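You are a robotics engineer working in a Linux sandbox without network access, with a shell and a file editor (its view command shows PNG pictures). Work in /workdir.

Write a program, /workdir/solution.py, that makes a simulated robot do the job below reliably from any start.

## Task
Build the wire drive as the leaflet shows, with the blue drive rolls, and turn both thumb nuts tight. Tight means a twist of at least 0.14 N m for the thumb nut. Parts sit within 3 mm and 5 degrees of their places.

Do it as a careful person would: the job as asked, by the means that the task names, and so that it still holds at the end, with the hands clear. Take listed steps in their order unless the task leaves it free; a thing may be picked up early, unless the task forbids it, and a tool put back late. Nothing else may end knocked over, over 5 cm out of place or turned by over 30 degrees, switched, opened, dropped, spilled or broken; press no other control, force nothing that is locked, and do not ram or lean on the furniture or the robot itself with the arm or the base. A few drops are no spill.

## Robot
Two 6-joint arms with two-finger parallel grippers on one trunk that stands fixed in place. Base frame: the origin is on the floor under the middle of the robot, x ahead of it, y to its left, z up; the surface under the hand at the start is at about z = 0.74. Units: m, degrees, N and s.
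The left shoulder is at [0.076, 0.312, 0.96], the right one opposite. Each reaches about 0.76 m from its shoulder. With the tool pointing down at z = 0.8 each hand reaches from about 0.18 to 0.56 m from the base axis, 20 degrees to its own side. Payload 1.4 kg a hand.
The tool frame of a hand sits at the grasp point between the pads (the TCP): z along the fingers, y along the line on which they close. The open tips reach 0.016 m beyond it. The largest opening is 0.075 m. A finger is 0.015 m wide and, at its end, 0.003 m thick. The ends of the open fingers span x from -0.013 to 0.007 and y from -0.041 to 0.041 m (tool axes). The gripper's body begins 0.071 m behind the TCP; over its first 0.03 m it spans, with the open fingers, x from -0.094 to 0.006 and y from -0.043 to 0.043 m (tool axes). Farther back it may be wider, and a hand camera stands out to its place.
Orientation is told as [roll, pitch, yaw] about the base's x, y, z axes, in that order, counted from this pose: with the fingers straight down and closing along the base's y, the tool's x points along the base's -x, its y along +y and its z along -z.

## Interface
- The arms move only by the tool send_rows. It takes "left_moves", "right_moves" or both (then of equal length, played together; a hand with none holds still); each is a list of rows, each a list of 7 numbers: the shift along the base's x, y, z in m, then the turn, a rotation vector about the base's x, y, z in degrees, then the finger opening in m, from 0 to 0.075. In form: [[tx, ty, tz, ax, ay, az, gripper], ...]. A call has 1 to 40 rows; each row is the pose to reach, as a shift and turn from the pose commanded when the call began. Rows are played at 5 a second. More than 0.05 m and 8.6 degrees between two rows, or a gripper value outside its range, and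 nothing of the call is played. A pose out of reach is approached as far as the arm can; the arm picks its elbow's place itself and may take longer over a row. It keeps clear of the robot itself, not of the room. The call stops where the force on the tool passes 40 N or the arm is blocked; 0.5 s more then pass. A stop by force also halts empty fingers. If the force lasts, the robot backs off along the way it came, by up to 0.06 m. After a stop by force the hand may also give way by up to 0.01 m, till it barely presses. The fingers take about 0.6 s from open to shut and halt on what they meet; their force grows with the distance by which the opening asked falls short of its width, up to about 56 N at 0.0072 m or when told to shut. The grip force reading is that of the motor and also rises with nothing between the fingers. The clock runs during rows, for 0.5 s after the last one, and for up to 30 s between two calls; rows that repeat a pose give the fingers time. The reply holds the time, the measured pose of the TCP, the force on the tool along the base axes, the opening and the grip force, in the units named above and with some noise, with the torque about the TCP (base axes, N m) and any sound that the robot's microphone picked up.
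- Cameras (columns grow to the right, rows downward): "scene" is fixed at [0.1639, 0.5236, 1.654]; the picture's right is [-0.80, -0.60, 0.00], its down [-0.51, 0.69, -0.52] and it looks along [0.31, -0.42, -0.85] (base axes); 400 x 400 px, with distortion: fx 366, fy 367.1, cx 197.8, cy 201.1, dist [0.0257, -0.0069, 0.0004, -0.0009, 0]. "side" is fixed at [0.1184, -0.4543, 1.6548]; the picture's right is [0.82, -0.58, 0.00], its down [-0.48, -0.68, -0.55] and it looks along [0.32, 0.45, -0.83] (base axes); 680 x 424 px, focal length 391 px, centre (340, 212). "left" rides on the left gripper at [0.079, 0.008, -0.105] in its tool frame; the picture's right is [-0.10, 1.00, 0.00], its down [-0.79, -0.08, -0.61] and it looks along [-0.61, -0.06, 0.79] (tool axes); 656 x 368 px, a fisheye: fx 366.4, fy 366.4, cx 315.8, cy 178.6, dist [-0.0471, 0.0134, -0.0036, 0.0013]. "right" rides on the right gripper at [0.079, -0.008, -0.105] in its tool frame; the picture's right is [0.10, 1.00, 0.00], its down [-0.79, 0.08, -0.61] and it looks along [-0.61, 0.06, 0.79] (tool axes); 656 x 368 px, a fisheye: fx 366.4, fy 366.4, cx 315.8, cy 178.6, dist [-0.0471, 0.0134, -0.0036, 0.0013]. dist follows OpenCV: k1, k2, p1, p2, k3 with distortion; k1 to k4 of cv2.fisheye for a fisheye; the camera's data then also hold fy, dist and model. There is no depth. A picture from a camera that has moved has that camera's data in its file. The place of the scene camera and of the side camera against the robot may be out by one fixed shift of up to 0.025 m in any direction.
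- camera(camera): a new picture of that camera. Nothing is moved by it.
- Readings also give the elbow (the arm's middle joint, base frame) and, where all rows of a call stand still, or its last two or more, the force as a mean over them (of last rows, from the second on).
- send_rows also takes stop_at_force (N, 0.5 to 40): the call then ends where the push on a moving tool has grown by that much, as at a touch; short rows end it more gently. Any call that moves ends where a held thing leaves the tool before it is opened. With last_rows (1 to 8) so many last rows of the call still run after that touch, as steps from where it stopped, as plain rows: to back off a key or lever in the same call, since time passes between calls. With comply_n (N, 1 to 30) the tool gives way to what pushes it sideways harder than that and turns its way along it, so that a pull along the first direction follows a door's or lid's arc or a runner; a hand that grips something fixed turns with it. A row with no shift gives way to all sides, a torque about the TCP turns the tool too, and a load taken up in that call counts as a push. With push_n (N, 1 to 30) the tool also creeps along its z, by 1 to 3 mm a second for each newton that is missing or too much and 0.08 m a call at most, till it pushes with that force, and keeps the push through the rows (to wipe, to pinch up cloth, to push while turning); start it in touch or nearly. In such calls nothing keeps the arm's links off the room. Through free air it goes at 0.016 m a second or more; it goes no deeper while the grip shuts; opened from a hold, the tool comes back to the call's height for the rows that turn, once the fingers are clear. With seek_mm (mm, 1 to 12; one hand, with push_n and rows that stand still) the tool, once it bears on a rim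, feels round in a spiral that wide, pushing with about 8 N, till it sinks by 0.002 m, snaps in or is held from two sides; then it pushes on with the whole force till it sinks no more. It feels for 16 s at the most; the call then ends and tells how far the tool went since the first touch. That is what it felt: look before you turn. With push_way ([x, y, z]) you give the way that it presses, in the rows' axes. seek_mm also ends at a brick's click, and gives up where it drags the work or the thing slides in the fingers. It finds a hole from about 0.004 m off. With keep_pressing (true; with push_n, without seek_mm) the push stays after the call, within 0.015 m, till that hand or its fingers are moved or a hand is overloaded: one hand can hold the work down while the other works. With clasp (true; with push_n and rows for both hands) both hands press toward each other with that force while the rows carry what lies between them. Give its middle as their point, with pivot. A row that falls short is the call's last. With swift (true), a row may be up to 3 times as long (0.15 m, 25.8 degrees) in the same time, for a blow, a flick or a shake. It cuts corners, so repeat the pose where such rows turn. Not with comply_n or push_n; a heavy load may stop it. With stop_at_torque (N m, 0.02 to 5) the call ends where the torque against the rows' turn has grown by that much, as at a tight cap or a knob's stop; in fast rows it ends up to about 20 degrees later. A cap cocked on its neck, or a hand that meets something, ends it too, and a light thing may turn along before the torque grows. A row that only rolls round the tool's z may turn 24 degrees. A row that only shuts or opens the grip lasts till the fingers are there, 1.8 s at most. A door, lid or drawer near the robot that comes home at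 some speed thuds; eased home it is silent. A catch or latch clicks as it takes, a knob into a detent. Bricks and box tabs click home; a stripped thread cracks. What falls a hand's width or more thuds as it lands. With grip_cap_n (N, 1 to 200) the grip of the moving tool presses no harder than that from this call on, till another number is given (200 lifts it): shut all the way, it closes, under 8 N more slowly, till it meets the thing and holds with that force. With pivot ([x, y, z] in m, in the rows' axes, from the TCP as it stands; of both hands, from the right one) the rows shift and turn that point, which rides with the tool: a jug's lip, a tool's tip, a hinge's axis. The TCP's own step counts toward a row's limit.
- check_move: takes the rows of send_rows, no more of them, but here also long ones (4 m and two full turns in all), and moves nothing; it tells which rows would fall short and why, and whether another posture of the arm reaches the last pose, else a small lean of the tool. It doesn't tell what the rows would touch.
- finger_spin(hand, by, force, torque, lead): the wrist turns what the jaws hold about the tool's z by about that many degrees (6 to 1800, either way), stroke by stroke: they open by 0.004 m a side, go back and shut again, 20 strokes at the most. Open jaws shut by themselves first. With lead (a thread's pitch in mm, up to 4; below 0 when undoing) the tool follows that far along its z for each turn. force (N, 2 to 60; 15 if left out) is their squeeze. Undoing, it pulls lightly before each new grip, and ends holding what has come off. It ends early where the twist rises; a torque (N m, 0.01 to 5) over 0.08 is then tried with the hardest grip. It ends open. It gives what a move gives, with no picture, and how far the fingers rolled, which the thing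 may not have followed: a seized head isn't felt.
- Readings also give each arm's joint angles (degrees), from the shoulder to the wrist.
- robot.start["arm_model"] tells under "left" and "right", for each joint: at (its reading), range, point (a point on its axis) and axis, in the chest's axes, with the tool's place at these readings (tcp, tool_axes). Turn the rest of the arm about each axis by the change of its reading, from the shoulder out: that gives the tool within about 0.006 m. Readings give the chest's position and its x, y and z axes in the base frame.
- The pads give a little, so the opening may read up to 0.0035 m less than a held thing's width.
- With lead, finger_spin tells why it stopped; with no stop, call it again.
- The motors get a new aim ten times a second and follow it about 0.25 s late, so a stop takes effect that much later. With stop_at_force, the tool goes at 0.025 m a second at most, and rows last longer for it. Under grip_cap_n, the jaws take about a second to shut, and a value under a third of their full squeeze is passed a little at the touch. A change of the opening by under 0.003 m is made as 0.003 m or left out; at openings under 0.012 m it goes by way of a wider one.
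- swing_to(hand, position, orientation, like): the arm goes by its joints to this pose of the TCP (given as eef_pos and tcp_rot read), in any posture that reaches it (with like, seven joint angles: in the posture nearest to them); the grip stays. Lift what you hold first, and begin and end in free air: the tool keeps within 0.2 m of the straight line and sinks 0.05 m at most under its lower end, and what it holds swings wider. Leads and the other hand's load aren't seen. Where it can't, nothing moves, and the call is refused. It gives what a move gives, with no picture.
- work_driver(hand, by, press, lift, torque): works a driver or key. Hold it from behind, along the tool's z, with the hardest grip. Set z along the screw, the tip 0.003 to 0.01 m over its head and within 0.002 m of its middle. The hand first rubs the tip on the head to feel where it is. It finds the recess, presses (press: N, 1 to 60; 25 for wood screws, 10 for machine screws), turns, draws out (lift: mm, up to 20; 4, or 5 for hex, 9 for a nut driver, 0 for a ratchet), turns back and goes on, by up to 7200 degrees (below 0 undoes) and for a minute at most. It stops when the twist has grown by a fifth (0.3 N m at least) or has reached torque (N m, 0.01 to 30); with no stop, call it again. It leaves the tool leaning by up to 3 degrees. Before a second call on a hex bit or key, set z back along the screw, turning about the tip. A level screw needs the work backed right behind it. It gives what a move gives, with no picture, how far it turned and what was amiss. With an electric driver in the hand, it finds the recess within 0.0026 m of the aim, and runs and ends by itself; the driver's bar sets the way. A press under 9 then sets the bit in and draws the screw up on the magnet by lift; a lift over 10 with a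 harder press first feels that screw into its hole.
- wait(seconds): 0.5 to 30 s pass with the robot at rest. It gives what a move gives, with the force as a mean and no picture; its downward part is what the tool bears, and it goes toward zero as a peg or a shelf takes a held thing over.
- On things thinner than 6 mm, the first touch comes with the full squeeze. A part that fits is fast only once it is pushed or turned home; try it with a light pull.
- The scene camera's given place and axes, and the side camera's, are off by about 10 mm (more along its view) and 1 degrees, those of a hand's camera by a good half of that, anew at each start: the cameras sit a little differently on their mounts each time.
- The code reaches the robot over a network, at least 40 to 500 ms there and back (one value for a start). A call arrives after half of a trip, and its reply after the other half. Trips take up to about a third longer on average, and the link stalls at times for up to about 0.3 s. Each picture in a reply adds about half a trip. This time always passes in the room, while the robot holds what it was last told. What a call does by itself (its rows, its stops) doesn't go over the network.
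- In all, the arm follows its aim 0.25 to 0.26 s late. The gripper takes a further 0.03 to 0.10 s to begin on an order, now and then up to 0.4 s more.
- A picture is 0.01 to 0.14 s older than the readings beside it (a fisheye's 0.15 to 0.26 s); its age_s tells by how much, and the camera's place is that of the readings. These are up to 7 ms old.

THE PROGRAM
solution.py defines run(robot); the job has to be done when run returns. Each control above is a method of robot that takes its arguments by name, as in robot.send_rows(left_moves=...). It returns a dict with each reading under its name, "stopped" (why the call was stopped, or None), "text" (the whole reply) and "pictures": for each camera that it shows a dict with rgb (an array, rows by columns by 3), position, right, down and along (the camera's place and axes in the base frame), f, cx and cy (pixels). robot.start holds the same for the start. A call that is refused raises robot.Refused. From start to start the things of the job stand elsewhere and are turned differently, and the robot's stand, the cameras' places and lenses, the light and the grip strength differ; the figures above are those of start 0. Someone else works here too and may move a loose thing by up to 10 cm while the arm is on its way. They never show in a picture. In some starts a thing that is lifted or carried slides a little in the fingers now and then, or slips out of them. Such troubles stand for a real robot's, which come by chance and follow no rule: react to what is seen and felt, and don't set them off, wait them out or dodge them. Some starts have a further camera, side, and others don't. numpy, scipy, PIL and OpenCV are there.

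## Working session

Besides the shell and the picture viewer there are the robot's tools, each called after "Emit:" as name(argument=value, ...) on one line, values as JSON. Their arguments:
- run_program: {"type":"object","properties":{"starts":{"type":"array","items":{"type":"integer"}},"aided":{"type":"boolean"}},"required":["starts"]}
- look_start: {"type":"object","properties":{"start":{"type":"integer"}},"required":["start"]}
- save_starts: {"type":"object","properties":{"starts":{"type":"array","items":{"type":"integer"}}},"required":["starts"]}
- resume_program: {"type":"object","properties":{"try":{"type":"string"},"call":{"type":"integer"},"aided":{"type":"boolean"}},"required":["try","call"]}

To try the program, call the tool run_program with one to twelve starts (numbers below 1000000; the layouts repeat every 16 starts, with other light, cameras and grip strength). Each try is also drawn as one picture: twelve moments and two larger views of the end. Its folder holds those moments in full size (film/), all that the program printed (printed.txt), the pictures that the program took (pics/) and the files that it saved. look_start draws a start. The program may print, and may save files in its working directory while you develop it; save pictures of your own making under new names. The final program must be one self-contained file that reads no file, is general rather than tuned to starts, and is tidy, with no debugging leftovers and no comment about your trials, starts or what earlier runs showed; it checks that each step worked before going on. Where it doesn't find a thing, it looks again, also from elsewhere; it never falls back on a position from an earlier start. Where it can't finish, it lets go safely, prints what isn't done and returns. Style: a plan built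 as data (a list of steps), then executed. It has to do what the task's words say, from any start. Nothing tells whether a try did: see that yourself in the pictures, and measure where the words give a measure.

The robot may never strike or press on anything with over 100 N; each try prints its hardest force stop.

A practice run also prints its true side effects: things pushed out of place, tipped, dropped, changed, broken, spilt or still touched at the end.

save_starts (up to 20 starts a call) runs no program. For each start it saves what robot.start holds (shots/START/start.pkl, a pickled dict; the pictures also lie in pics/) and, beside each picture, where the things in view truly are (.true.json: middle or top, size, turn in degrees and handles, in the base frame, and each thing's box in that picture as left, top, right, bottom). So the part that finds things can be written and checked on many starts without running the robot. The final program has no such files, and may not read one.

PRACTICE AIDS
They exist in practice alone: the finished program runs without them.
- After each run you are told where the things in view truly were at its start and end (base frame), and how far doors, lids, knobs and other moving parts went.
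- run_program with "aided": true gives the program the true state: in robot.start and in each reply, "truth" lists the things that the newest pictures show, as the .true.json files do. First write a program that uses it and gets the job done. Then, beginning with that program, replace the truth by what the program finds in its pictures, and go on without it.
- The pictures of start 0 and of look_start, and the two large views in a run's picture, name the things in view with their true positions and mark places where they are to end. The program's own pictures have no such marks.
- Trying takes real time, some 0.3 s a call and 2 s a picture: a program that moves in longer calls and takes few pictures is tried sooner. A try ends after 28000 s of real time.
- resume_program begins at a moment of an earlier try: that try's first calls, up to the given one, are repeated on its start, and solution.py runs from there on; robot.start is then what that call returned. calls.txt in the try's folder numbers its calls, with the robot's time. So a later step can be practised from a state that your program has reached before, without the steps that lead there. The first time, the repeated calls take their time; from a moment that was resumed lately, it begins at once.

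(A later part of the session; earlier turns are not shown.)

```bash
cd /workdir; ls; ls src dev runs; wc -l src/*; cat src/a_math.py src/b_shape.py
```

```text
dev
pics
runs
shots
solution.py
src
start0
tools_list.py
v
dev:
__pycache__
arm0.pkl
arm1.pkl
ba0.py
crop.py
ex.py
fing0.pkl
geo.py
kin.py
lib.py
m_arm.py
m_fing.py
m_parts.py
m_plate.py
mont.py
plate0.pkl
plate1.pkl
plates.pkl
r5.py
t_plan.py
x1.py

runs:
002_start1
003_start1
004_start1
005_start1
006_start1
006_start10
007_start1
008_start1
009_start1
010_start1
011_start1
012_start1
013_start1
013_start18
014_start1
015_start1
015_start17
016_start0
016_start1

src:
a_math.py
b_shape.py
c_hand.py
c_parts.py
d_kinds.py
d_view.py
e_chain.py
f_arm.py
g_find.py
h_bench.py
   89 src/a_math.py
  126 src/b_shape.py
   44 src/c_hand.py
  107 src/c_parts.py
   29 src/d_kinds.py
  190 src/d_view.py
   63 src/e_chain.py
  122 src/f_arm.py
   48 src/g_find.py
  126 src/h_bench.py
  944 total
import functools
import itertools
import math

import cv2
import numpy as np
from scipy.spatial import ConvexHull


# ---------------------------------------------------------------- poses (4 x 4, millimetres)

DOWN = np.diag([-1.0, 1.0, -1.0, 1.0])
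inv = np.linalg.inv
norm = np.linalg.norm


def unit(v):
    return np.asarray(v, float) / norm(v)


def wrap(degrees, period=360.0):
    return (degrees + period / 2) % period - period / 2


def rot(vector):
    return cv2.Rodrigues(np.asarray(vector, float).reshape(3, 1))[0]


def rotvec(matrix):
    r = matrix[:3, :3]
    v = np.array([r[2, 1] - r[1, 2], r[0, 2] - r[2, 0], r[1, 0] - r[0, 1]]) / 2
    sine, cosine = norm(v), (np.trace(r) - 1) / 2
    if sine < 1e-9:
        return v if cosine > 0 else cv2.Rodrigues(np.ascontiguousarray(r))[0].ravel()
    return v * math.atan2(sine, cosine) / sine


def pose(place=(0, 0, 0), axes=None):
    t = np.eye(4)
    t[:3, 3] = place
    if axes is not None:
        t[:3, :3] = axes[:3, :3]
    return t


def shift(x=0.0, y=0.0, z=0.0):
    return pose((x, y, z))


def turn(axis, degrees):
    return pose(axes=rot(np.eye(3)["xyz".index(axis)] * math.radians(degrees)))


def twist(v):
    """The pose for a shift v[:3] and a rotation vector v[3:]."""
    return pose(v[:3], rot(v[3:]))


def untwist(t):
    return np.r_[t[:3, 3], rotvec(t)]


def apply(t, points):
    return np.asarray(points, float) @ t[:3, :3].T + t[:3, 3]


def heading(t):
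    return math.degrees(math.atan2(t[1, 0] - t[0, 1], t[0, 0] + t[1, 1]))


def lean(t):
    return math.degrees(math.acos(min(1.0, max(-1.0, t[2, 2]))))


def angle(t):
    return math.degrees(norm(rotvec(t)))


def upright(t):
    return pose(t[:3, 3], turn("z", heading(t)))


def between(a, b, share):
    return pose(a[:3, 3] + share * (b[:3, 3] - a[:3, 3]),
                rot(share * rotvec(b @ inv(a))) @ a[:3, :3])


def cross(a, b):
    return a[..., [1, 2, 0]] * b[..., [2, 0, 1]] - a[..., [2, 0, 1]] * b[..., [1, 2, 0]]


# ---------------------------------------------------------------- shapes made of simple solids

ALONG = {"z": np.eye(4), "x": turn("y", 90), "y": turn("x", -90)}


class Shape:
    """Cylinders and convex blocks, with the edges that a camera can see on them."""

    def __init__(self, step=1.5):
        self.step = step
        self.curves, self.barrels, self.cylinders, self.blocks, self.skin = [], [], [], [], []
        self.points = self.tangents = self.planes = None

    def line(self, a, b):
        a, b = np.asarray(a, float), np.asarray(b, float)
        n = max(2, round(norm(b - a) / self.step + 0.013))
        share = (np.arange(n)[:, None] + 0.5) / n
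        self.curves.append((a + share * (b - a), np.tile(unit(b - a), (n, 1))))

    def loop(self, corners):
        for a, b in zip(corners, np.roll(corners, 1, axis=0)):
            self.line(a, b)

    def ring(self, centre, radius, axis="z"):
        n = max(12, round(2 * math.pi * radius / self.step))
        a = np.arange(n) * 2 * math.pi / n
        frame = pose(centre, ALONG[axis])
        self.curves.append((apply(frame, np.c_[radius * np.cos(a), radius * np.sin(a), 0 * a]),
                            np.c_[-np.sin(a), np.cos(a), 0 * a] @ frame[:3, :3].T))

    def cylinder(self, foot, radius, length, axis="z", rims=(0, 1), sides=True):
        frame = pose(foot, ALONG[axis])
        self.cylinders.append((frame, radius, length))
        for end in rims:
            self.ring(apply(frame, (0, 0, end * length)), radius, axis)
        if sides:
            self.barrels.append((frame, radius, length))
        a, h = np.meshgrid(np.linspace(0, 2 * math.pi, max(8, int(radius * 2.5)), endpoint=False),
                           np.linspace(0, length, max(2, int(length / 3) + 1)))
        rim = np.c_[radius * np.cos(a).ravel(), radius * np.sin(a).ravel(), h.ravel()]
        self.skin += [apply(frame, rim * (k, k, 1)) for k in (1, 0.5)]

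    def block(self, corners):
        corners = np.asarray(corners, float)
        planes = np.unique(ConvexHull(corners).equations.round(5), axis=0)
        self.blocks.append((planes, corners))

    def prism(self, outline, low, high, rims=(0, 1), sides=True):
        levels = [np.c_[outline, np.full(len(outline), float(z))] for z in (low, high)]
        self.block(np.vstack(levels))
        for end in rims:
            self.loop(levels[end])
        for a, b in zip(*levels) if sides else ():
            self.line(a, b)
        for level in levels:
            for a, b in zip(level, np.roll(level, 1, axis=0)):
                self.skin.append(np.linspace(a, b, max(2, int(norm(b - a) / 3))))

    def box(self, xs, ys, zs, **options):
        self.prism(rectangle(xs, ys), *zs, **options)

    def done(self):
        self.points, self.tangents = (np.vstack(c) for c in zip(*self.curves))
        self.skin = np.vstack(self.skin) if self.skin else self.points
        everything = np.vstack([self.points, self.skin] + [c for _, c in self.blocks])
        self.centre = (everything.min(0) + everything.max(0)) / 2
        self.radius = norm(everything - self.centre, axis=1).max()
        return self

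    def edges(self, eye):
        """Points and tangents of the fixed edges and of the barrels' outlines as seen from eye."""
        points, tangents = [self.points], [self.tangents]
        for frame, radius, length in self.barrels:
            e = (eye - frame[:3, 3]) @ frame[:3, :3]
            spread = math.acos(min(1.0, radius / max(math.hypot(e[0], e[1]), 1e-6)))
            n = max(2, round(length / self.step + 0.013))
            for a in math.atan2(e[1], e[0]) + np.array([-spread, spread]):
                foot = apply(frame, (radius * math.cos(a), radius * math.sin(a), 0))
                points.append(foot + np.outer((np.arange(n) + 0.5) * length / n, frame[:3, 2]))
                tangents.append(np.tile(frame[:3, 2], (n, 1)))
        return np.vstack(points), np.vstack(tangents)

    def hides(self, eye, points, grow=-0.15):
        """Which of the points lie behind a solid, seen from eye."""
        way = points - eye
        reach = norm(way, axis=1)
        way = way / reach[:, None]
        along = way @ (self.centre - eye)
        near = (norm(self.centre - eye) ** 2 - along ** 2 < (self.radius + 3) ** 2) & (along - self.radius < reach)
        hidden = np.zeros(len(points), bool)
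        if not near.any():
            return hidden
        way, reach = way[near], reach[near] - 0.3
        hit = np.zeros(len(way), bool)
        for frame, radius, length in self.cylinders:
            e, d = (eye - frame[:3, 3]) @ frame[:3, :3], way @ frame[:3, :3] + 1e-9
            a, b = d[:, 0] ** 2 + d[:, 1] ** 2, d[:, 0] * e[0] + d[:, 1] * e[1]
            square = b * b - a * (e[0] ** 2 + e[1] ** 2 - (radius + grow) ** 2)
            root = np.sqrt(np.maximum(square, 0))
            low, high = (-grow - e[2]) / d[:, 2], (length + grow - e[2]) / d[:, 2]
            enter = np.maximum(np.maximum((-b - root) / a, np.minimum(low, high)), 0)
            hit |= enter < np.minimum(np.minimum((root - b) / a, np.maximum(low, high)), reach)
        for planes, _ in self.blocks:
            slope = way @ planes[:, :3].T + 1e-9
            meets = (grow - planes[:, :3] @ eye - planes[:, 3]) / slope
            enter = np.where(slope < 0, meets, 0).max(1)
            hit |= enter < np.minimum(np.where(slope > 0, meets, 1e9).min(1), reach)
        hidden[near] = hit
        return hidden

    def distance(self, points):
        """About how far each point lies outside the solids (below 0 inside)."""
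        least = np.full(len(points), 1e3)
        for frame, radius, length in self.cylinders:
            p = (points - frame[:3, 3]) @ frame[:3, :3]
            out, over = np.hypot(p[:, 0], p[:, 1]) - radius, np.abs(p[:, 2] - length / 2) - length / 2
            least = np.minimum(least, np.where((out > 0) & (over > 0), np.hypot(out, over), np.maximum(out, over)))
        for planes, _ in self.blocks:
            least = np.minimum(least, (points @ planes[:, :3].T + planes[:, 3]).max(1))
        return least


def rectangle(xs, ys):
    return np.array([(xs[0], ys[0]), (xs[1], ys[0]), (xs[1], ys[1]), (xs[0], ys[1])], float)
```

```bash
cd /workdir; cat src/c_hand.py src/c_parts.py src/d_kinds.py
```

```text
# ---------------------------------------------------------------- the hand, in its tool frame

FINGER = {16.0: (-0.8, 2.7), -9.6: (0.7, 7.3), -26.0: (1.7, 14.1), -33.0: (2.1, 17.0),
          -40.0: (2.5, 19.9), -48.0: (3.0, 23.3), -62.0: (3.8, 23.3)}
FINGER_BLOCKS = (((7, 16.0), (-3, 16.0), (7, -9.6), (-28.6, -9.6)),
                 ((7, -9.6), (-28.6, -9.6), (-45, -26.0), (7, -48.0), (-45, -48.0), (7, -62.0), (-45, -62.0)),
                 ((-45, -26.0), (-75, -33.0), (-94, -40.0), (-94, -62.0), (-45, -62.0)))


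@functools.lru_cache(maxsize=64)
def hand_shape(opening):
    """Both fingers at this opening, and the gripper's body."""
    s = Shape(1.0)
    for side in (-1, 1):
        def corner(x, z, outer):
            return x, side * (opening / 2 + FINGER[z][outer]), z

        for block in FINGER_BLOCKS:
            s.block([corner(x, z, outer) for x, z in block for outer in (0, 1)])
        path = [corner(7, z, outer) for z, outer in ((-48.0, 0), (16.0, 0), (16.0, 1), (-9.6, 1), (-48.0, 1), (-62.0, 1))]
        for a, b in list(zip(path, path[1:])) + [(corner(-3, 16.0, 0), end) for end in (corner(7, 16.0, 0), corner(-45, -26.0, 0))]:
            s.line(a, b)
    s.box((-94, 7), (-opening / 2 - 23, opening / 2 + 23), (-72, -62), rims=(), sides=False)
    s.box((-94, 7), (-45, 45), (-101, -66), rims=(), sides=False)
    s.cylinder((-44, 0, -200), 31, 100, rims=(), sides=False)
    return s.done()


@functools.lru_cache(maxsize=64)
def hand_cloud(opening):
    """Points on the hand's surface, close together at the fingertips, for collision checks."""
    points = []
    heights = sorted(FINGER)
    for z in np.r_[16:-12:-2.5, -14:-63:-6]:
        far = np.interp(z, (-40, -33, -26, 16), (-94, -75, -45, -3))
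        xs = np.linspace(far, 7, max(4, min(9, int((7 - far) / 3.5))))
        for outer in (0, 1):
            y = opening / 2 + np.interp(z, heights, [FINGER[h][outer] for h in heights])
            points += [(x, side * y, z) for x in xs for side in (-1, 1)]
    points += [(x, y, z) for x in np.linspace(-94, 7, 8) for y in np.linspace(-45, 45, 7) for z in (-64, -101)]
    points += [(79 + x, y, -105 + z) for x in (-16, 16) for y in (-24, 0, 24) for z in (-16, 16)]
    return np.array(points)


# ---------------------------------------------------------------- the wire drive
# The plate's frame: x along the wire from inlet to outlet, y towards the motor, z up from its top face.
# A part's frame has its origin in its foot, under its bore where it has one, and lies like the plate's when fitted.

TABLE = -50.0
SMALL_PIN = (0.0, -33.5)
STUDS = ((-31.0, -20.2), (31.0, -20.2))
ARM_PINS = ((-14.0, 46.2), (14.0, 46.2))
SIDE_PINS = ((-69.9, 19.2), (69.9, 19.2))
MIDDLE_POCKET, INLET_POCKET = (0.0, 0.0), (-68.9, 0.0)


def plate_shape():
    s = Shape(2.0)
    s.box((-87.9, 87.9), (-57.9, 61.9), (-11.4, 0))
    s.cylinder((*SMALL_PIN, 0), 3.9, 14.5)
    for side, stud, arm_pin, side_pin in zip((-1, 1), STUDS, ARM_PINS, SIDE_PINS):
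        s.ring((side * 79.9, -49.7, 0), 3.85)
        s.cylinder((*stud, 0), 4.95, 20)
        s.cylinder((*stud, 20), 3.65, 8.1, rims=(1,))
        s.cylinder((*arm_pin, 0), 3.9, 28.9)
        s.cylinder((*side_pin, 0), 2.9, 21)
    for (x, y), (a, b) in ((MIDDLE_POCKET, (12.4, 7.35)), (INLET_POCKET, (10.3, 8.35))):
        s.loop(np.c_[rectangle((x - a, x + a), (y - b, y + b)), np.zeros(4)])
    s.box((60.1, 77.4), (-7.45, 7.45), (0, 21.8))
    s.cylinder((77.4, 0, 14.4), 5.25, 32.1, "x")
    s.cylinder((48, 0, 14.4), 2.1, 12.1, "x")
    s.cylinder((0, 43, -28.8), 16.4, 78.2, "y", rims=(1,))
    s.box((-36.8, 36.8), (-47.6, 43), (-44.7, -11.4), rims=(), sides=False)
    s.box((-69.9, 69.9), (-57.5, 60), (TABLE, -44.7), rims=(1,), sides=False)
    s.box((-98, 98), (-11, 11), (TABLE, -42), rims=(), sides=False)
    return s.done()


def gear_shape(teeth, tip, root, hub, bore, height):
    s = Shape(0.9)
    a = (np.arange(teeth)[:, None] + (-0.39, -0.12, 0.12, 0.39)).ravel() * 2 * math.pi / teeth
    r = np.tile((root, tip, tip, root), teeth)
    s.loop(np.c_[r * np.cos(a), r * np.sin(a), np.full(len(a), 8.3)])
    s.cylinder((0, 0, 0), root + 0.5, 8.2, rims=(), sides=False)
    s.cylinder((0, 0, 8.3), hub, height - 8.3, rims=(1,))
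    s.ring((0, 0, height), bore)
    return s.done()


def roll_shape():
    s = Shape(1.2)
    s.cylinder((0, 0, 0.3), 19.95, 11.3)
    s.ring((0, 0, 11.6), 11.35)
    for z in (4.85, 7.15):
        s.ring((0, 0, z), 19.95)
    return s.done()


def nut_shape():
    s = Shape(0.9)
    s.cylinder((0, 0, 0.3), 13.1, 14.5)
    s.ring((0, 0, 14.8), 4.5)
    return s.done()


def middle_guide_shape():
    s = Shape(1.2)
    s.box((-11.85, 11.85), (-6.87, 6.87), (0.2, 33.8))
    return s.done()


def inlet_guide_shape():
    s = Shape(1.2)
    s.box((-9.78, 9.78), (-7.72, 7.72), (0.1, 33.9))
    s.cylinder((9.78, 0, 20.8), 1.7, 10.9, "x", rims=(1,))
    s.cylinder((-22, 0, 20.8), 4.5, 12.2, "x", rims=(1,), sides=False)
    s.cylinder((-22, 0, 20.8), 7.25, 3, "x", rims=(0,), sides=False)
    return s.done()


def arm_shape(side):
    """A pressure arm whose fork points to that side."""
    s = Shape(1.2)
    flip = np.array([side, 1])
    cheek = np.array([(10.2, 5.4), (6.6, -25.9), (9.4, -34.1), (14.6, -36.7), (22.4, -36.0), (42.2, -3.4), (42.2, 5.4)])
    s.cylinder((0, 0, 0), 10.6, 27.4, rims=(1,))
    s.ring((0, 0, 27.4), 4.2)
    s.prism(rectangle((15.9, 39.6), (-8.1, 3.7)) * flip, 27.9, 42)
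    s.cylinder((side * 16.7, -26, 8.2), 20, 11)
    s.ring((side * 16.7, -26, 27.9), 4.9)
    s.prism(cheek * flip, 22.5, 27.9, rims=(1,), sides=False)
    s.prism(cheek * flip, 0, 4.7, rims=(), sides=False)
    for z in (4.7, 22.5):
        s.line((*cheek[4] * flip, z), (*cheek[5] * flip, z))
    s.prism(rectangle((10.2, 42.2), (-4.5, 5.4)) * flip, 0, 22.5, rims=(), sides=False)
    s.prism(rectangle((42.2, 66), (-4.5, 5.6)) * flip, 0, 7.4)
    for prong in ((42.2, 51.9), (60.2, 66)):
        s.prism(rectangle(prong, (-4.5, 5.6)) * flip, 7.4, 21.3, rims=(1,))
    return s.done()


def tensioner_shape():
    s = Shape(1.2)
    s.cylinder((0, 0, 0.3), 8.1, 23.3)
    s.ring((0, 0, 23.6), 3.35)
    s.cylinder((0, 7, 12), 2.2, 28, "y", rims=())
    s.cylinder((0, 35, 12), 6.3, 5.5, "y")
    s.cylinder((0, 40.5, 12), 11.55, 22.8, "y")
    return s.done()


class Kind:
    """A kind of part and how it is taken: about an upright through hold, with the fingertips down to one of the floors.

    widths maps the directions of closing that are allowed (degrees from the part's y) to the width between the pads.
    """

    def __init__(self, name, shape, floors, widths, hold=(0, 0), period=360):
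        self.name, self.shape, self.floors, self.widths, self.hold, self.period = name, shape, floors, widths, hold, period
        self.height = shape.skin[:, 2].max()
        self.round = period < 90


def all_round(width):
    return dict.fromkeys(range(0, 360, 15), width)


PLATE = plate_shape()
SMALL_GEAR = Kind("small gear", gear_shape(12, 13.45, 11.95, 8.96, 4.03, 18), (9.8,), all_round(18), period=30)
LARGE_GEAR = Kind("large gear", gear_shape(20, 20.9, 19.15, 10.67, 5.07, 20), (10.2,), all_round(21.3), period=18)
BLUE_ROLL = Kind("blue drive roll", roll_shape(), (2.0,), all_round(40), period=0)
YELLOW_ROLL = Kind("yellow drive roll", BLUE_ROLL.shape, (2.0,), all_round(40), period=0)
NUT = Kind("thumb nut", nut_shape(), (3.5,), all_round(26), period=0)
MIDDLE_GUIDE = Kind("middle wire guide", middle_guide_shape(), (20.0, 25.0), {0: 13.8, 90: 23.7, 180: 13.8, 270: 23.7}, period=180)
INLET_GUIDE = Kind("inlet guide", inlet_guide_shape(), (20.0, 25.0), {0: 15.5, 180: 15.5})
LEFT_ARM = Kind("left-hand pressure arm", arm_shape(-1), (30.0, 33.5), {0: 11.8, 90: 23.7, 180: 11.8, 270: 23.7}, (-27.7, -2.2))
RIGHT_ARM = Kind("right-hand pressure arm", arm_shape(1), (30.0, 33.5), {0: 11.8, 90: 23.7, 180: 11.8, 270: 23.7}, (27.7, -2.2))
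TENSIONER = Kind("tensioner", tensioner_shape(), (11.0, 15.7), all_round(16.2))
```

```bash
cd /workdir; cat src/d_view.py src/e_chain.py
```

```text
# ---------------------------------------------------------------- pictures and fitting shapes to them

class View:
    """One picture with its lens; frame is the camera's pose in the base frame."""

    def __init__(self, picture):
        self.rgb = np.asarray(picture["rgb"])[:, :, :3]
        self.size = np.array(self.rgb.shape[1::-1])
        self.focal = np.array([picture["f"], picture.get("fy") or picture["f"]], float)
        self.middle = np.array([picture["cx"], picture["cy"]], float) - 0.5
        self.fisheye = picture.get("model") == "fisheye"
        given = picture.get("dist")
        self.dist = np.zeros(5) if given is None else np.asarray(given, float)
        u, _, v = np.linalg.svd(np.array([picture[k] for k in ("right", "down", "along")], float).T)
        self.given = pose(np.asarray(picture["position"], float) * 1000, u @ v)
        self.frame = self.given
        self.covers = []
        self.tints = self._tensor = self._maps = None

    def pixels(self, points):
        """Pixels of points given in the camera's own frame."""
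        d = self.dist
        if self.fisheye:
            r = np.hypot(points[..., 0], points[..., 1]) + 1e-9
            t = np.arctan2(r, points[..., 2])
            s = t * t
            flat = points[..., :2] * (t * (1 + s * (d[0] + s * (d[1] + s * (d[2] + s * d[3])))) / r)[..., None]
        else:
            flat = points[..., :2] / np.maximum(points[..., 2:], 1e-6)
            s = np.minimum((flat ** 2).sum(-1, keepdims=True), 2.0)
            flat = flat * (1 + s * (d[0] + s * (d[1] + s * d[4])))
        return flat * self.focal + self.middle

    def project(self, points):
        return self.pixels(apply(inv(self.frame), points))

    def rays(self, pixels):
        """Directions in the base frame."""
        d = self.dist
        flat = (np.asarray(pixels, float) - self.middle) / self.focal
        bent = norm(flat, axis=-1, keepdims=True) + 1e-9
        t = bent
        for _ in range(6):
            s = t * t
            t = bent / (1 + s * (d[0] + s * (d[1] + s * (d[2] + s * d[3] if self.fisheye else d[4]))))
        t = t if self.fisheye else np.arctan(t)
        return np.concatenate([flat / bent * np.sin(t), np.cos(t)], -1) @ self.frame[:3, :3].T

    def on_level(self, pixels, z):
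        way = self.rays(pixels)
        return self.frame[:3, 3] + way * (z - self.frame[2, 3]) / np.minimum(way[..., 2:], -1e-3)

    def inside(self, pixels, margin=2):
        return np.all((pixels >= margin) & (pixels <= self.size - 1 - margin), axis=-1)

    @property
    def tensor(self):
        """Squared colour gradients (xx, xy, yy) at twice the picture's size, in units of a faint edge."""
        if self._tensor is None:
            colour = self.rgb.astype(np.float32) * np.float32(110 / np.clip(np.median(self.rgb[..., 1]), 50, 160))
            colour = cv2.transform(colour, np.float32([[0.4, 0.4, 0.2], [0.6, -0.6, 0], [0.3, 0.3, -0.6]]))
            colour = cv2.GaussianBlur(cv2.resize(colour, None, fx=2, fy=2, interpolation=cv2.INTER_CUBIC), (0, 0), 1.0)
            gx, gy = (cv2.Scharr(colour, cv2.CV_32F, *order, scale=1 / 16) for order in ((1, 0), (0, 1)))
            add = np.ones((1, 3), np.float32)
            tensor = cv2.merge([cv2.transform(a * b, add) for a, b in ((gx, gx), (gx, gy), (gy, gy))])
            grain = math.sqrt(np.percentile(tensor[::7, ::7, 0] + tensor[::7, ::7, 2], 35))
            self._tensor = tensor / np.float32((2.0 + 1.5 * grain) ** 2)
        return self._tensor

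    def strength(self, pixels, normals):
        """Gradient across the normals, and how purely it runs that way; pixels is (n, m, 2)."""
        t = cv2.remap(self.tensor, (pixels * 2 + 0.5).astype(np.float32), None, cv2.INTER_LINEAR)
        x, y = normals[:, :1], normals[:, 1:]
        across = np.maximum(t[..., 0] * x * x + 2 * t[..., 1] * x * y + t[..., 2] * y * y, 0)
        return np.sqrt(across), across / (t[..., 0] + t[..., 2] + 1e-6)

    def candidates(self, pixels, normals, reach):
        """Offsets along the normals of the edges within reach, and their weights."""
        offsets = np.arange(-reach - 0.5, reach + 0.6, 0.5)
        s, pure = self.strength(pixels[:, None] + offsets[None, :, None] * normals[:, None], normals)
        a, b, c = s[:, :-2], s[:, 1:-1], s[:, 2:]
        peak = (b > a) & (b >= c)
        fine = 0.25 * (c - a) / np.maximum(2 * b - a - c, 1e-6)
        return offsets[1:-1] + np.where(peak, fine, 0), peak * pure[:, 1:-1] ** 5 * b * b / (1 + b * b)

    @property
    def maps(self):
        """Thinned and blurred edges for each of eight directions, at half size."""
        if self._maps is None:
            t = cv2.resize(self.tensor, tuple(map(int, self.size)), interpolation=cv2.INTER_AREA)
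            total = t[..., 0] + t[..., 2] + 1e-6
            self._maps = []
            for a in np.arange(8) * math.pi / 8:
                x, y = math.cos(a), math.sin(a)
                across = t[..., 0] * x * x + 2 * t[..., 1] * x * y + t[..., 2] * y * y
                pure = (across / total) ** 2
                edge = cv2.dilate(pure ** 2 * pure * across / (3 + across), np.ones((2, 2), np.uint8), anchor=(0, 0))[::2, ::2]
                self._maps.append(cv2.GaussianBlur(edge, (0, 0), 0.9) - 0.7 * cv2.GaussianBlur(edge, (0, 0), 4))
            self._maps = np.array(self._maps)
        return self._maps


def outline(view, shape, place, others=()):
    """The shape's visible edge points: in its own frame, their pixels, the normals there, and pixels per mm."""
    to_camera = inv(view.frame) @ place
    eye = inv(to_camera)[:3, 3]
    points, tangents = shape.edges(eye)
    seen = apply(to_camera, points)
    keep = (seen[:, 2] > 5) & view.inside(view.pixels(seen), 3)
    points, tangents = points[keep], tangents[keep]
    keep = ~shape.hides(eye, points)
    for group, grow in ((others, 0.4), (view.covers, 1.2)):
        for other, where in group:
            if keep.any():
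                change = inv(where) @ place
                keep[keep] = ~other.hides(apply(change, eye), apply(change, points[keep]), grow)
    points, tangents = points[keep], tangents[keep]
    seen = apply(to_camera, points)
    pixels = view.pixels(seen)
    way = view.pixels(seen + 0.1 * tangents @ to_camera[:3, :3].T) - pixels
    length = norm(way, axis=1) + 1e-9
    return points, pixels, np.c_[-way[:, 1], way[:, 0]] / length[:, None], length * 10


def evidence(view, shape, place, others, sigma):
    """Normal equations for a small move of the shape in its own frame; its matched and its whole edge length."""
    points, pixels, normals, scale = outline(view, shape, place, others)
    if len(points) < 4:
        return np.zeros((6, 6)), np.zeros(6), 0.0, 0.0
    offsets, weights = view.candidates(pixels, normals, math.ceil(2.5 * sigma))
    weights = weights * np.exp(-offsets ** 2 / (2 * sigma ** 2))
    total = weights.sum(1)
    miss = (weights * offsets).sum(1) / (total + 1e-9)
    length = np.minimum(scale * shape.step, 5.0)
    trust = total / (total + 0.15) * length / (12 * sigma ** 2)
    to_camera = inv(view.frame) @ place
    seen = apply(to_camera, points)
    slope = np.stack([((view.pixels(seen + 0.01 * to_camera[:3, k]) - pixels) * normals).sum(1) for k in range(3)], 1) * 100
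    rows = np.hstack([slope, cross(points, slope)])
    return (rows.T * trust) @ rows, rows.T @ (trust * miss), (weights.max(1) * length).sum(), length.sum()


class Fit:
    def __init__(self, place, score, length, information):
        self.place, self.score, self.length, self.information = place, score, length, information


def belief(shifts, turns):
    """Information for standard deviations along (mm) and about (degrees) a shape's own axes."""
    return np.diag(np.r_[np.broadcast_to(shifts, 3), np.radians(np.broadcast_to(turns, 3))] ** -2.0)


def fit(views, shape, start, prior, others=(), expected=None, sigmas=(3, 2, 1.4, 1, 0.8, 0.8)):
    """Moves the shape from start until its edges lie on those of the pictures."""
    place, expected = start, start if expected is None else expected
    for sigma in sigmas:
        for _ in range(2):
            left, right, matched, length = map(sum, zip(*(evidence(v, shape, place, others, sigma) for v in views)))
            step = np.linalg.solve(left + prior, right - prior @ untwist(inv(expected) @ place))
            place = place @ twist(step)
            if step @ left @ step < 0.05:
                break
    return Fit(place, matched / max(length, 1e-6), length, left)


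def best_slides(view, shape, place, others, reach, count=3):
    """The slides of the shape's picture, within reach pixels, at which its edges match best."""
    _, pixels, normals, scale = outline(view, shape, place, others)
    if len(pixels) < 8:
        return []
    pick = slice(None, None, max(1, len(pixels) // 300))
    pixels, normals, scale = pixels[pick], normals[pick], np.minimum(scale[pick] * shape.step, 5.0)
    r = int(reach / 2) + 1
    maps = np.pad(view.maps, ((0, 0), (r, r + 1), (r, r + 1)))
    way = np.round(np.arctan2(normals[:, 1], normals[:, 0]) * 8 / math.pi).astype(int) % 8
    total = np.zeros((2 * r + 1, 2 * r + 1), np.float32)
    for k, (u, v), weight in zip(way, np.round((pixels - 0.5) / 2).astype(int), scale / scale.sum()):
        total += maps[k, v:v + 2 * r + 1, u:u + 2 * r + 1] * np.float32(weight)
    rows, columns = np.nonzero(total >= cv2.dilate(total, np.ones((5, 5), np.uint8)))
    order = np.argsort(-total[rows, columns])[:count]
    middle = pixels.mean(0)
    return [(total[rows[i], columns[i]], middle, middle + 2.0 * np.array([columns[i] - r, rows[i] - r])) for i in order]


def swung(view, place, old, new):
    """The place turned about the camera so that what showed at pixel old shows at pixel new."""
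    about = pose(view.frame[:3, 3])
    return about @ pose(axes=rot(cross(view.rays(old), view.rays(new)))) @ inv(about) @ place


# ---------------------------------------------------------------- an arm's joints

JOINTS = [0, 1, 3, 4, 5, 6]


class Chain:
    """The six joints of one arm: a swivel, three parallel hinges, and two wrist axes that meet."""

    def __init__(self, start, side):
        model = start["arm_model"][side]
        chest = pose(np.array(start["chest position"]) * 1000, np.array(start["chest axes"]).T)
        self.rest = np.array(model["at"], float)[JOINTS]
        self.range = np.array(model["range"], float)[JOINTS]
        self.points = apply(chest, np.array(model["point"])[JOINTS] * 1000)
        self.axes = np.array([unit(chest[:3, :3] @ a) for a in np.array(model["axis"])[JOINTS]])
        u, _, v = np.linalg.svd(np.array(model["tool_axes"]).T)
        self.tool = chest @ pose(np.array(model["tcp"]) * 1000, u @ v)
        along = np.linalg.lstsq(np.c_[self.axes[5], -self.axes[4]], self.points[4] - self.points[5], rcond=None)[0]
        wrist = self.points[5] + along[0] * self.axes[5]
        self.wrist = apply(inv(self.tool), wrist)
        self.base = self.points[0] * (1, 1, 0)
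        out = cross(self.axes[1], np.array([0, 0, 1.0]))
        joints = [complex(p[2], (p - self.base) @ out) for p in (*self.points[1:4], wrist)]
        self.shoulder, self.links = joints[0], np.abs(np.diff(joints))
        self.zero = 0.0
        self.signs = np.array([np.sign(self.axes[0, 2]), 1, 1, 1, 1, 1])
        for k in (4, 5):
            change = self.solve(self.forward(self.rest + np.eye(6)[k])) - self.solve(self.tool)
            self.signs[k] = np.sign(change[k])
        self.zero = self.rest - self.solve(self.tool)

    def frames(self, q):
        """How each link has moved from its rest, and the joints' points and axes."""
        moved, points, axes = np.eye(4), [], []
        for point, axis, change in zip(self.points, self.axes, np.radians(q - self.rest)):
            points.append(apply(moved, point))
            axes.append(moved[:3, :3] @ axis)
            r = rot(axis * change)
            moved = moved @ pose(point - r @ point, r)
        return moved, np.array(points), np.array(axes)

    def forward(self, q):
        return self.frames(q)[0] @ self.tool

    def solve(self, tool):
        """The joint angles for a tool pose; out of reach, the elbow's angle falls below its range."""
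        wrist = apply(tool, self.wrist) - self.base
        swivel = math.atan2(wrist[1], wrist[0])
        out, side = np.array([math.cos(swivel), math.sin(swivel), 0]), np.array([-math.sin(swivel), math.cos(swivel), 0])
        z = tool[:3, 2]
        last = complex(z[2], z @ out)
        span = complex(wrist[2], wrist @ out) - self.links[2] * last / abs(last) - self.shoulder
        a, b = self.links[:2]
        cosine = (abs(span) ** 2 - a * a - b * b) / (2 * a * b)
        bend = math.acos(max(cosine, -1.0)) if cosine < 1 else -math.sqrt(2 * (cosine - 1))
        upper = np.angle(span) - math.atan2(b * math.sin(bend), a + b * math.cos(bend))
        hinge = unit(cross(side, z))
        roll = math.atan2(tool[:3, 1] @ hinge, tool[:3, 0] @ hinge)
        angles = np.degrees([swivel, upper, bend, np.angle(last) - upper - bend, math.asin(z @ side), roll])
        middle = self.range.mean(1)
        return middle + wrap(self.signs * angles + self.zero - middle)
```

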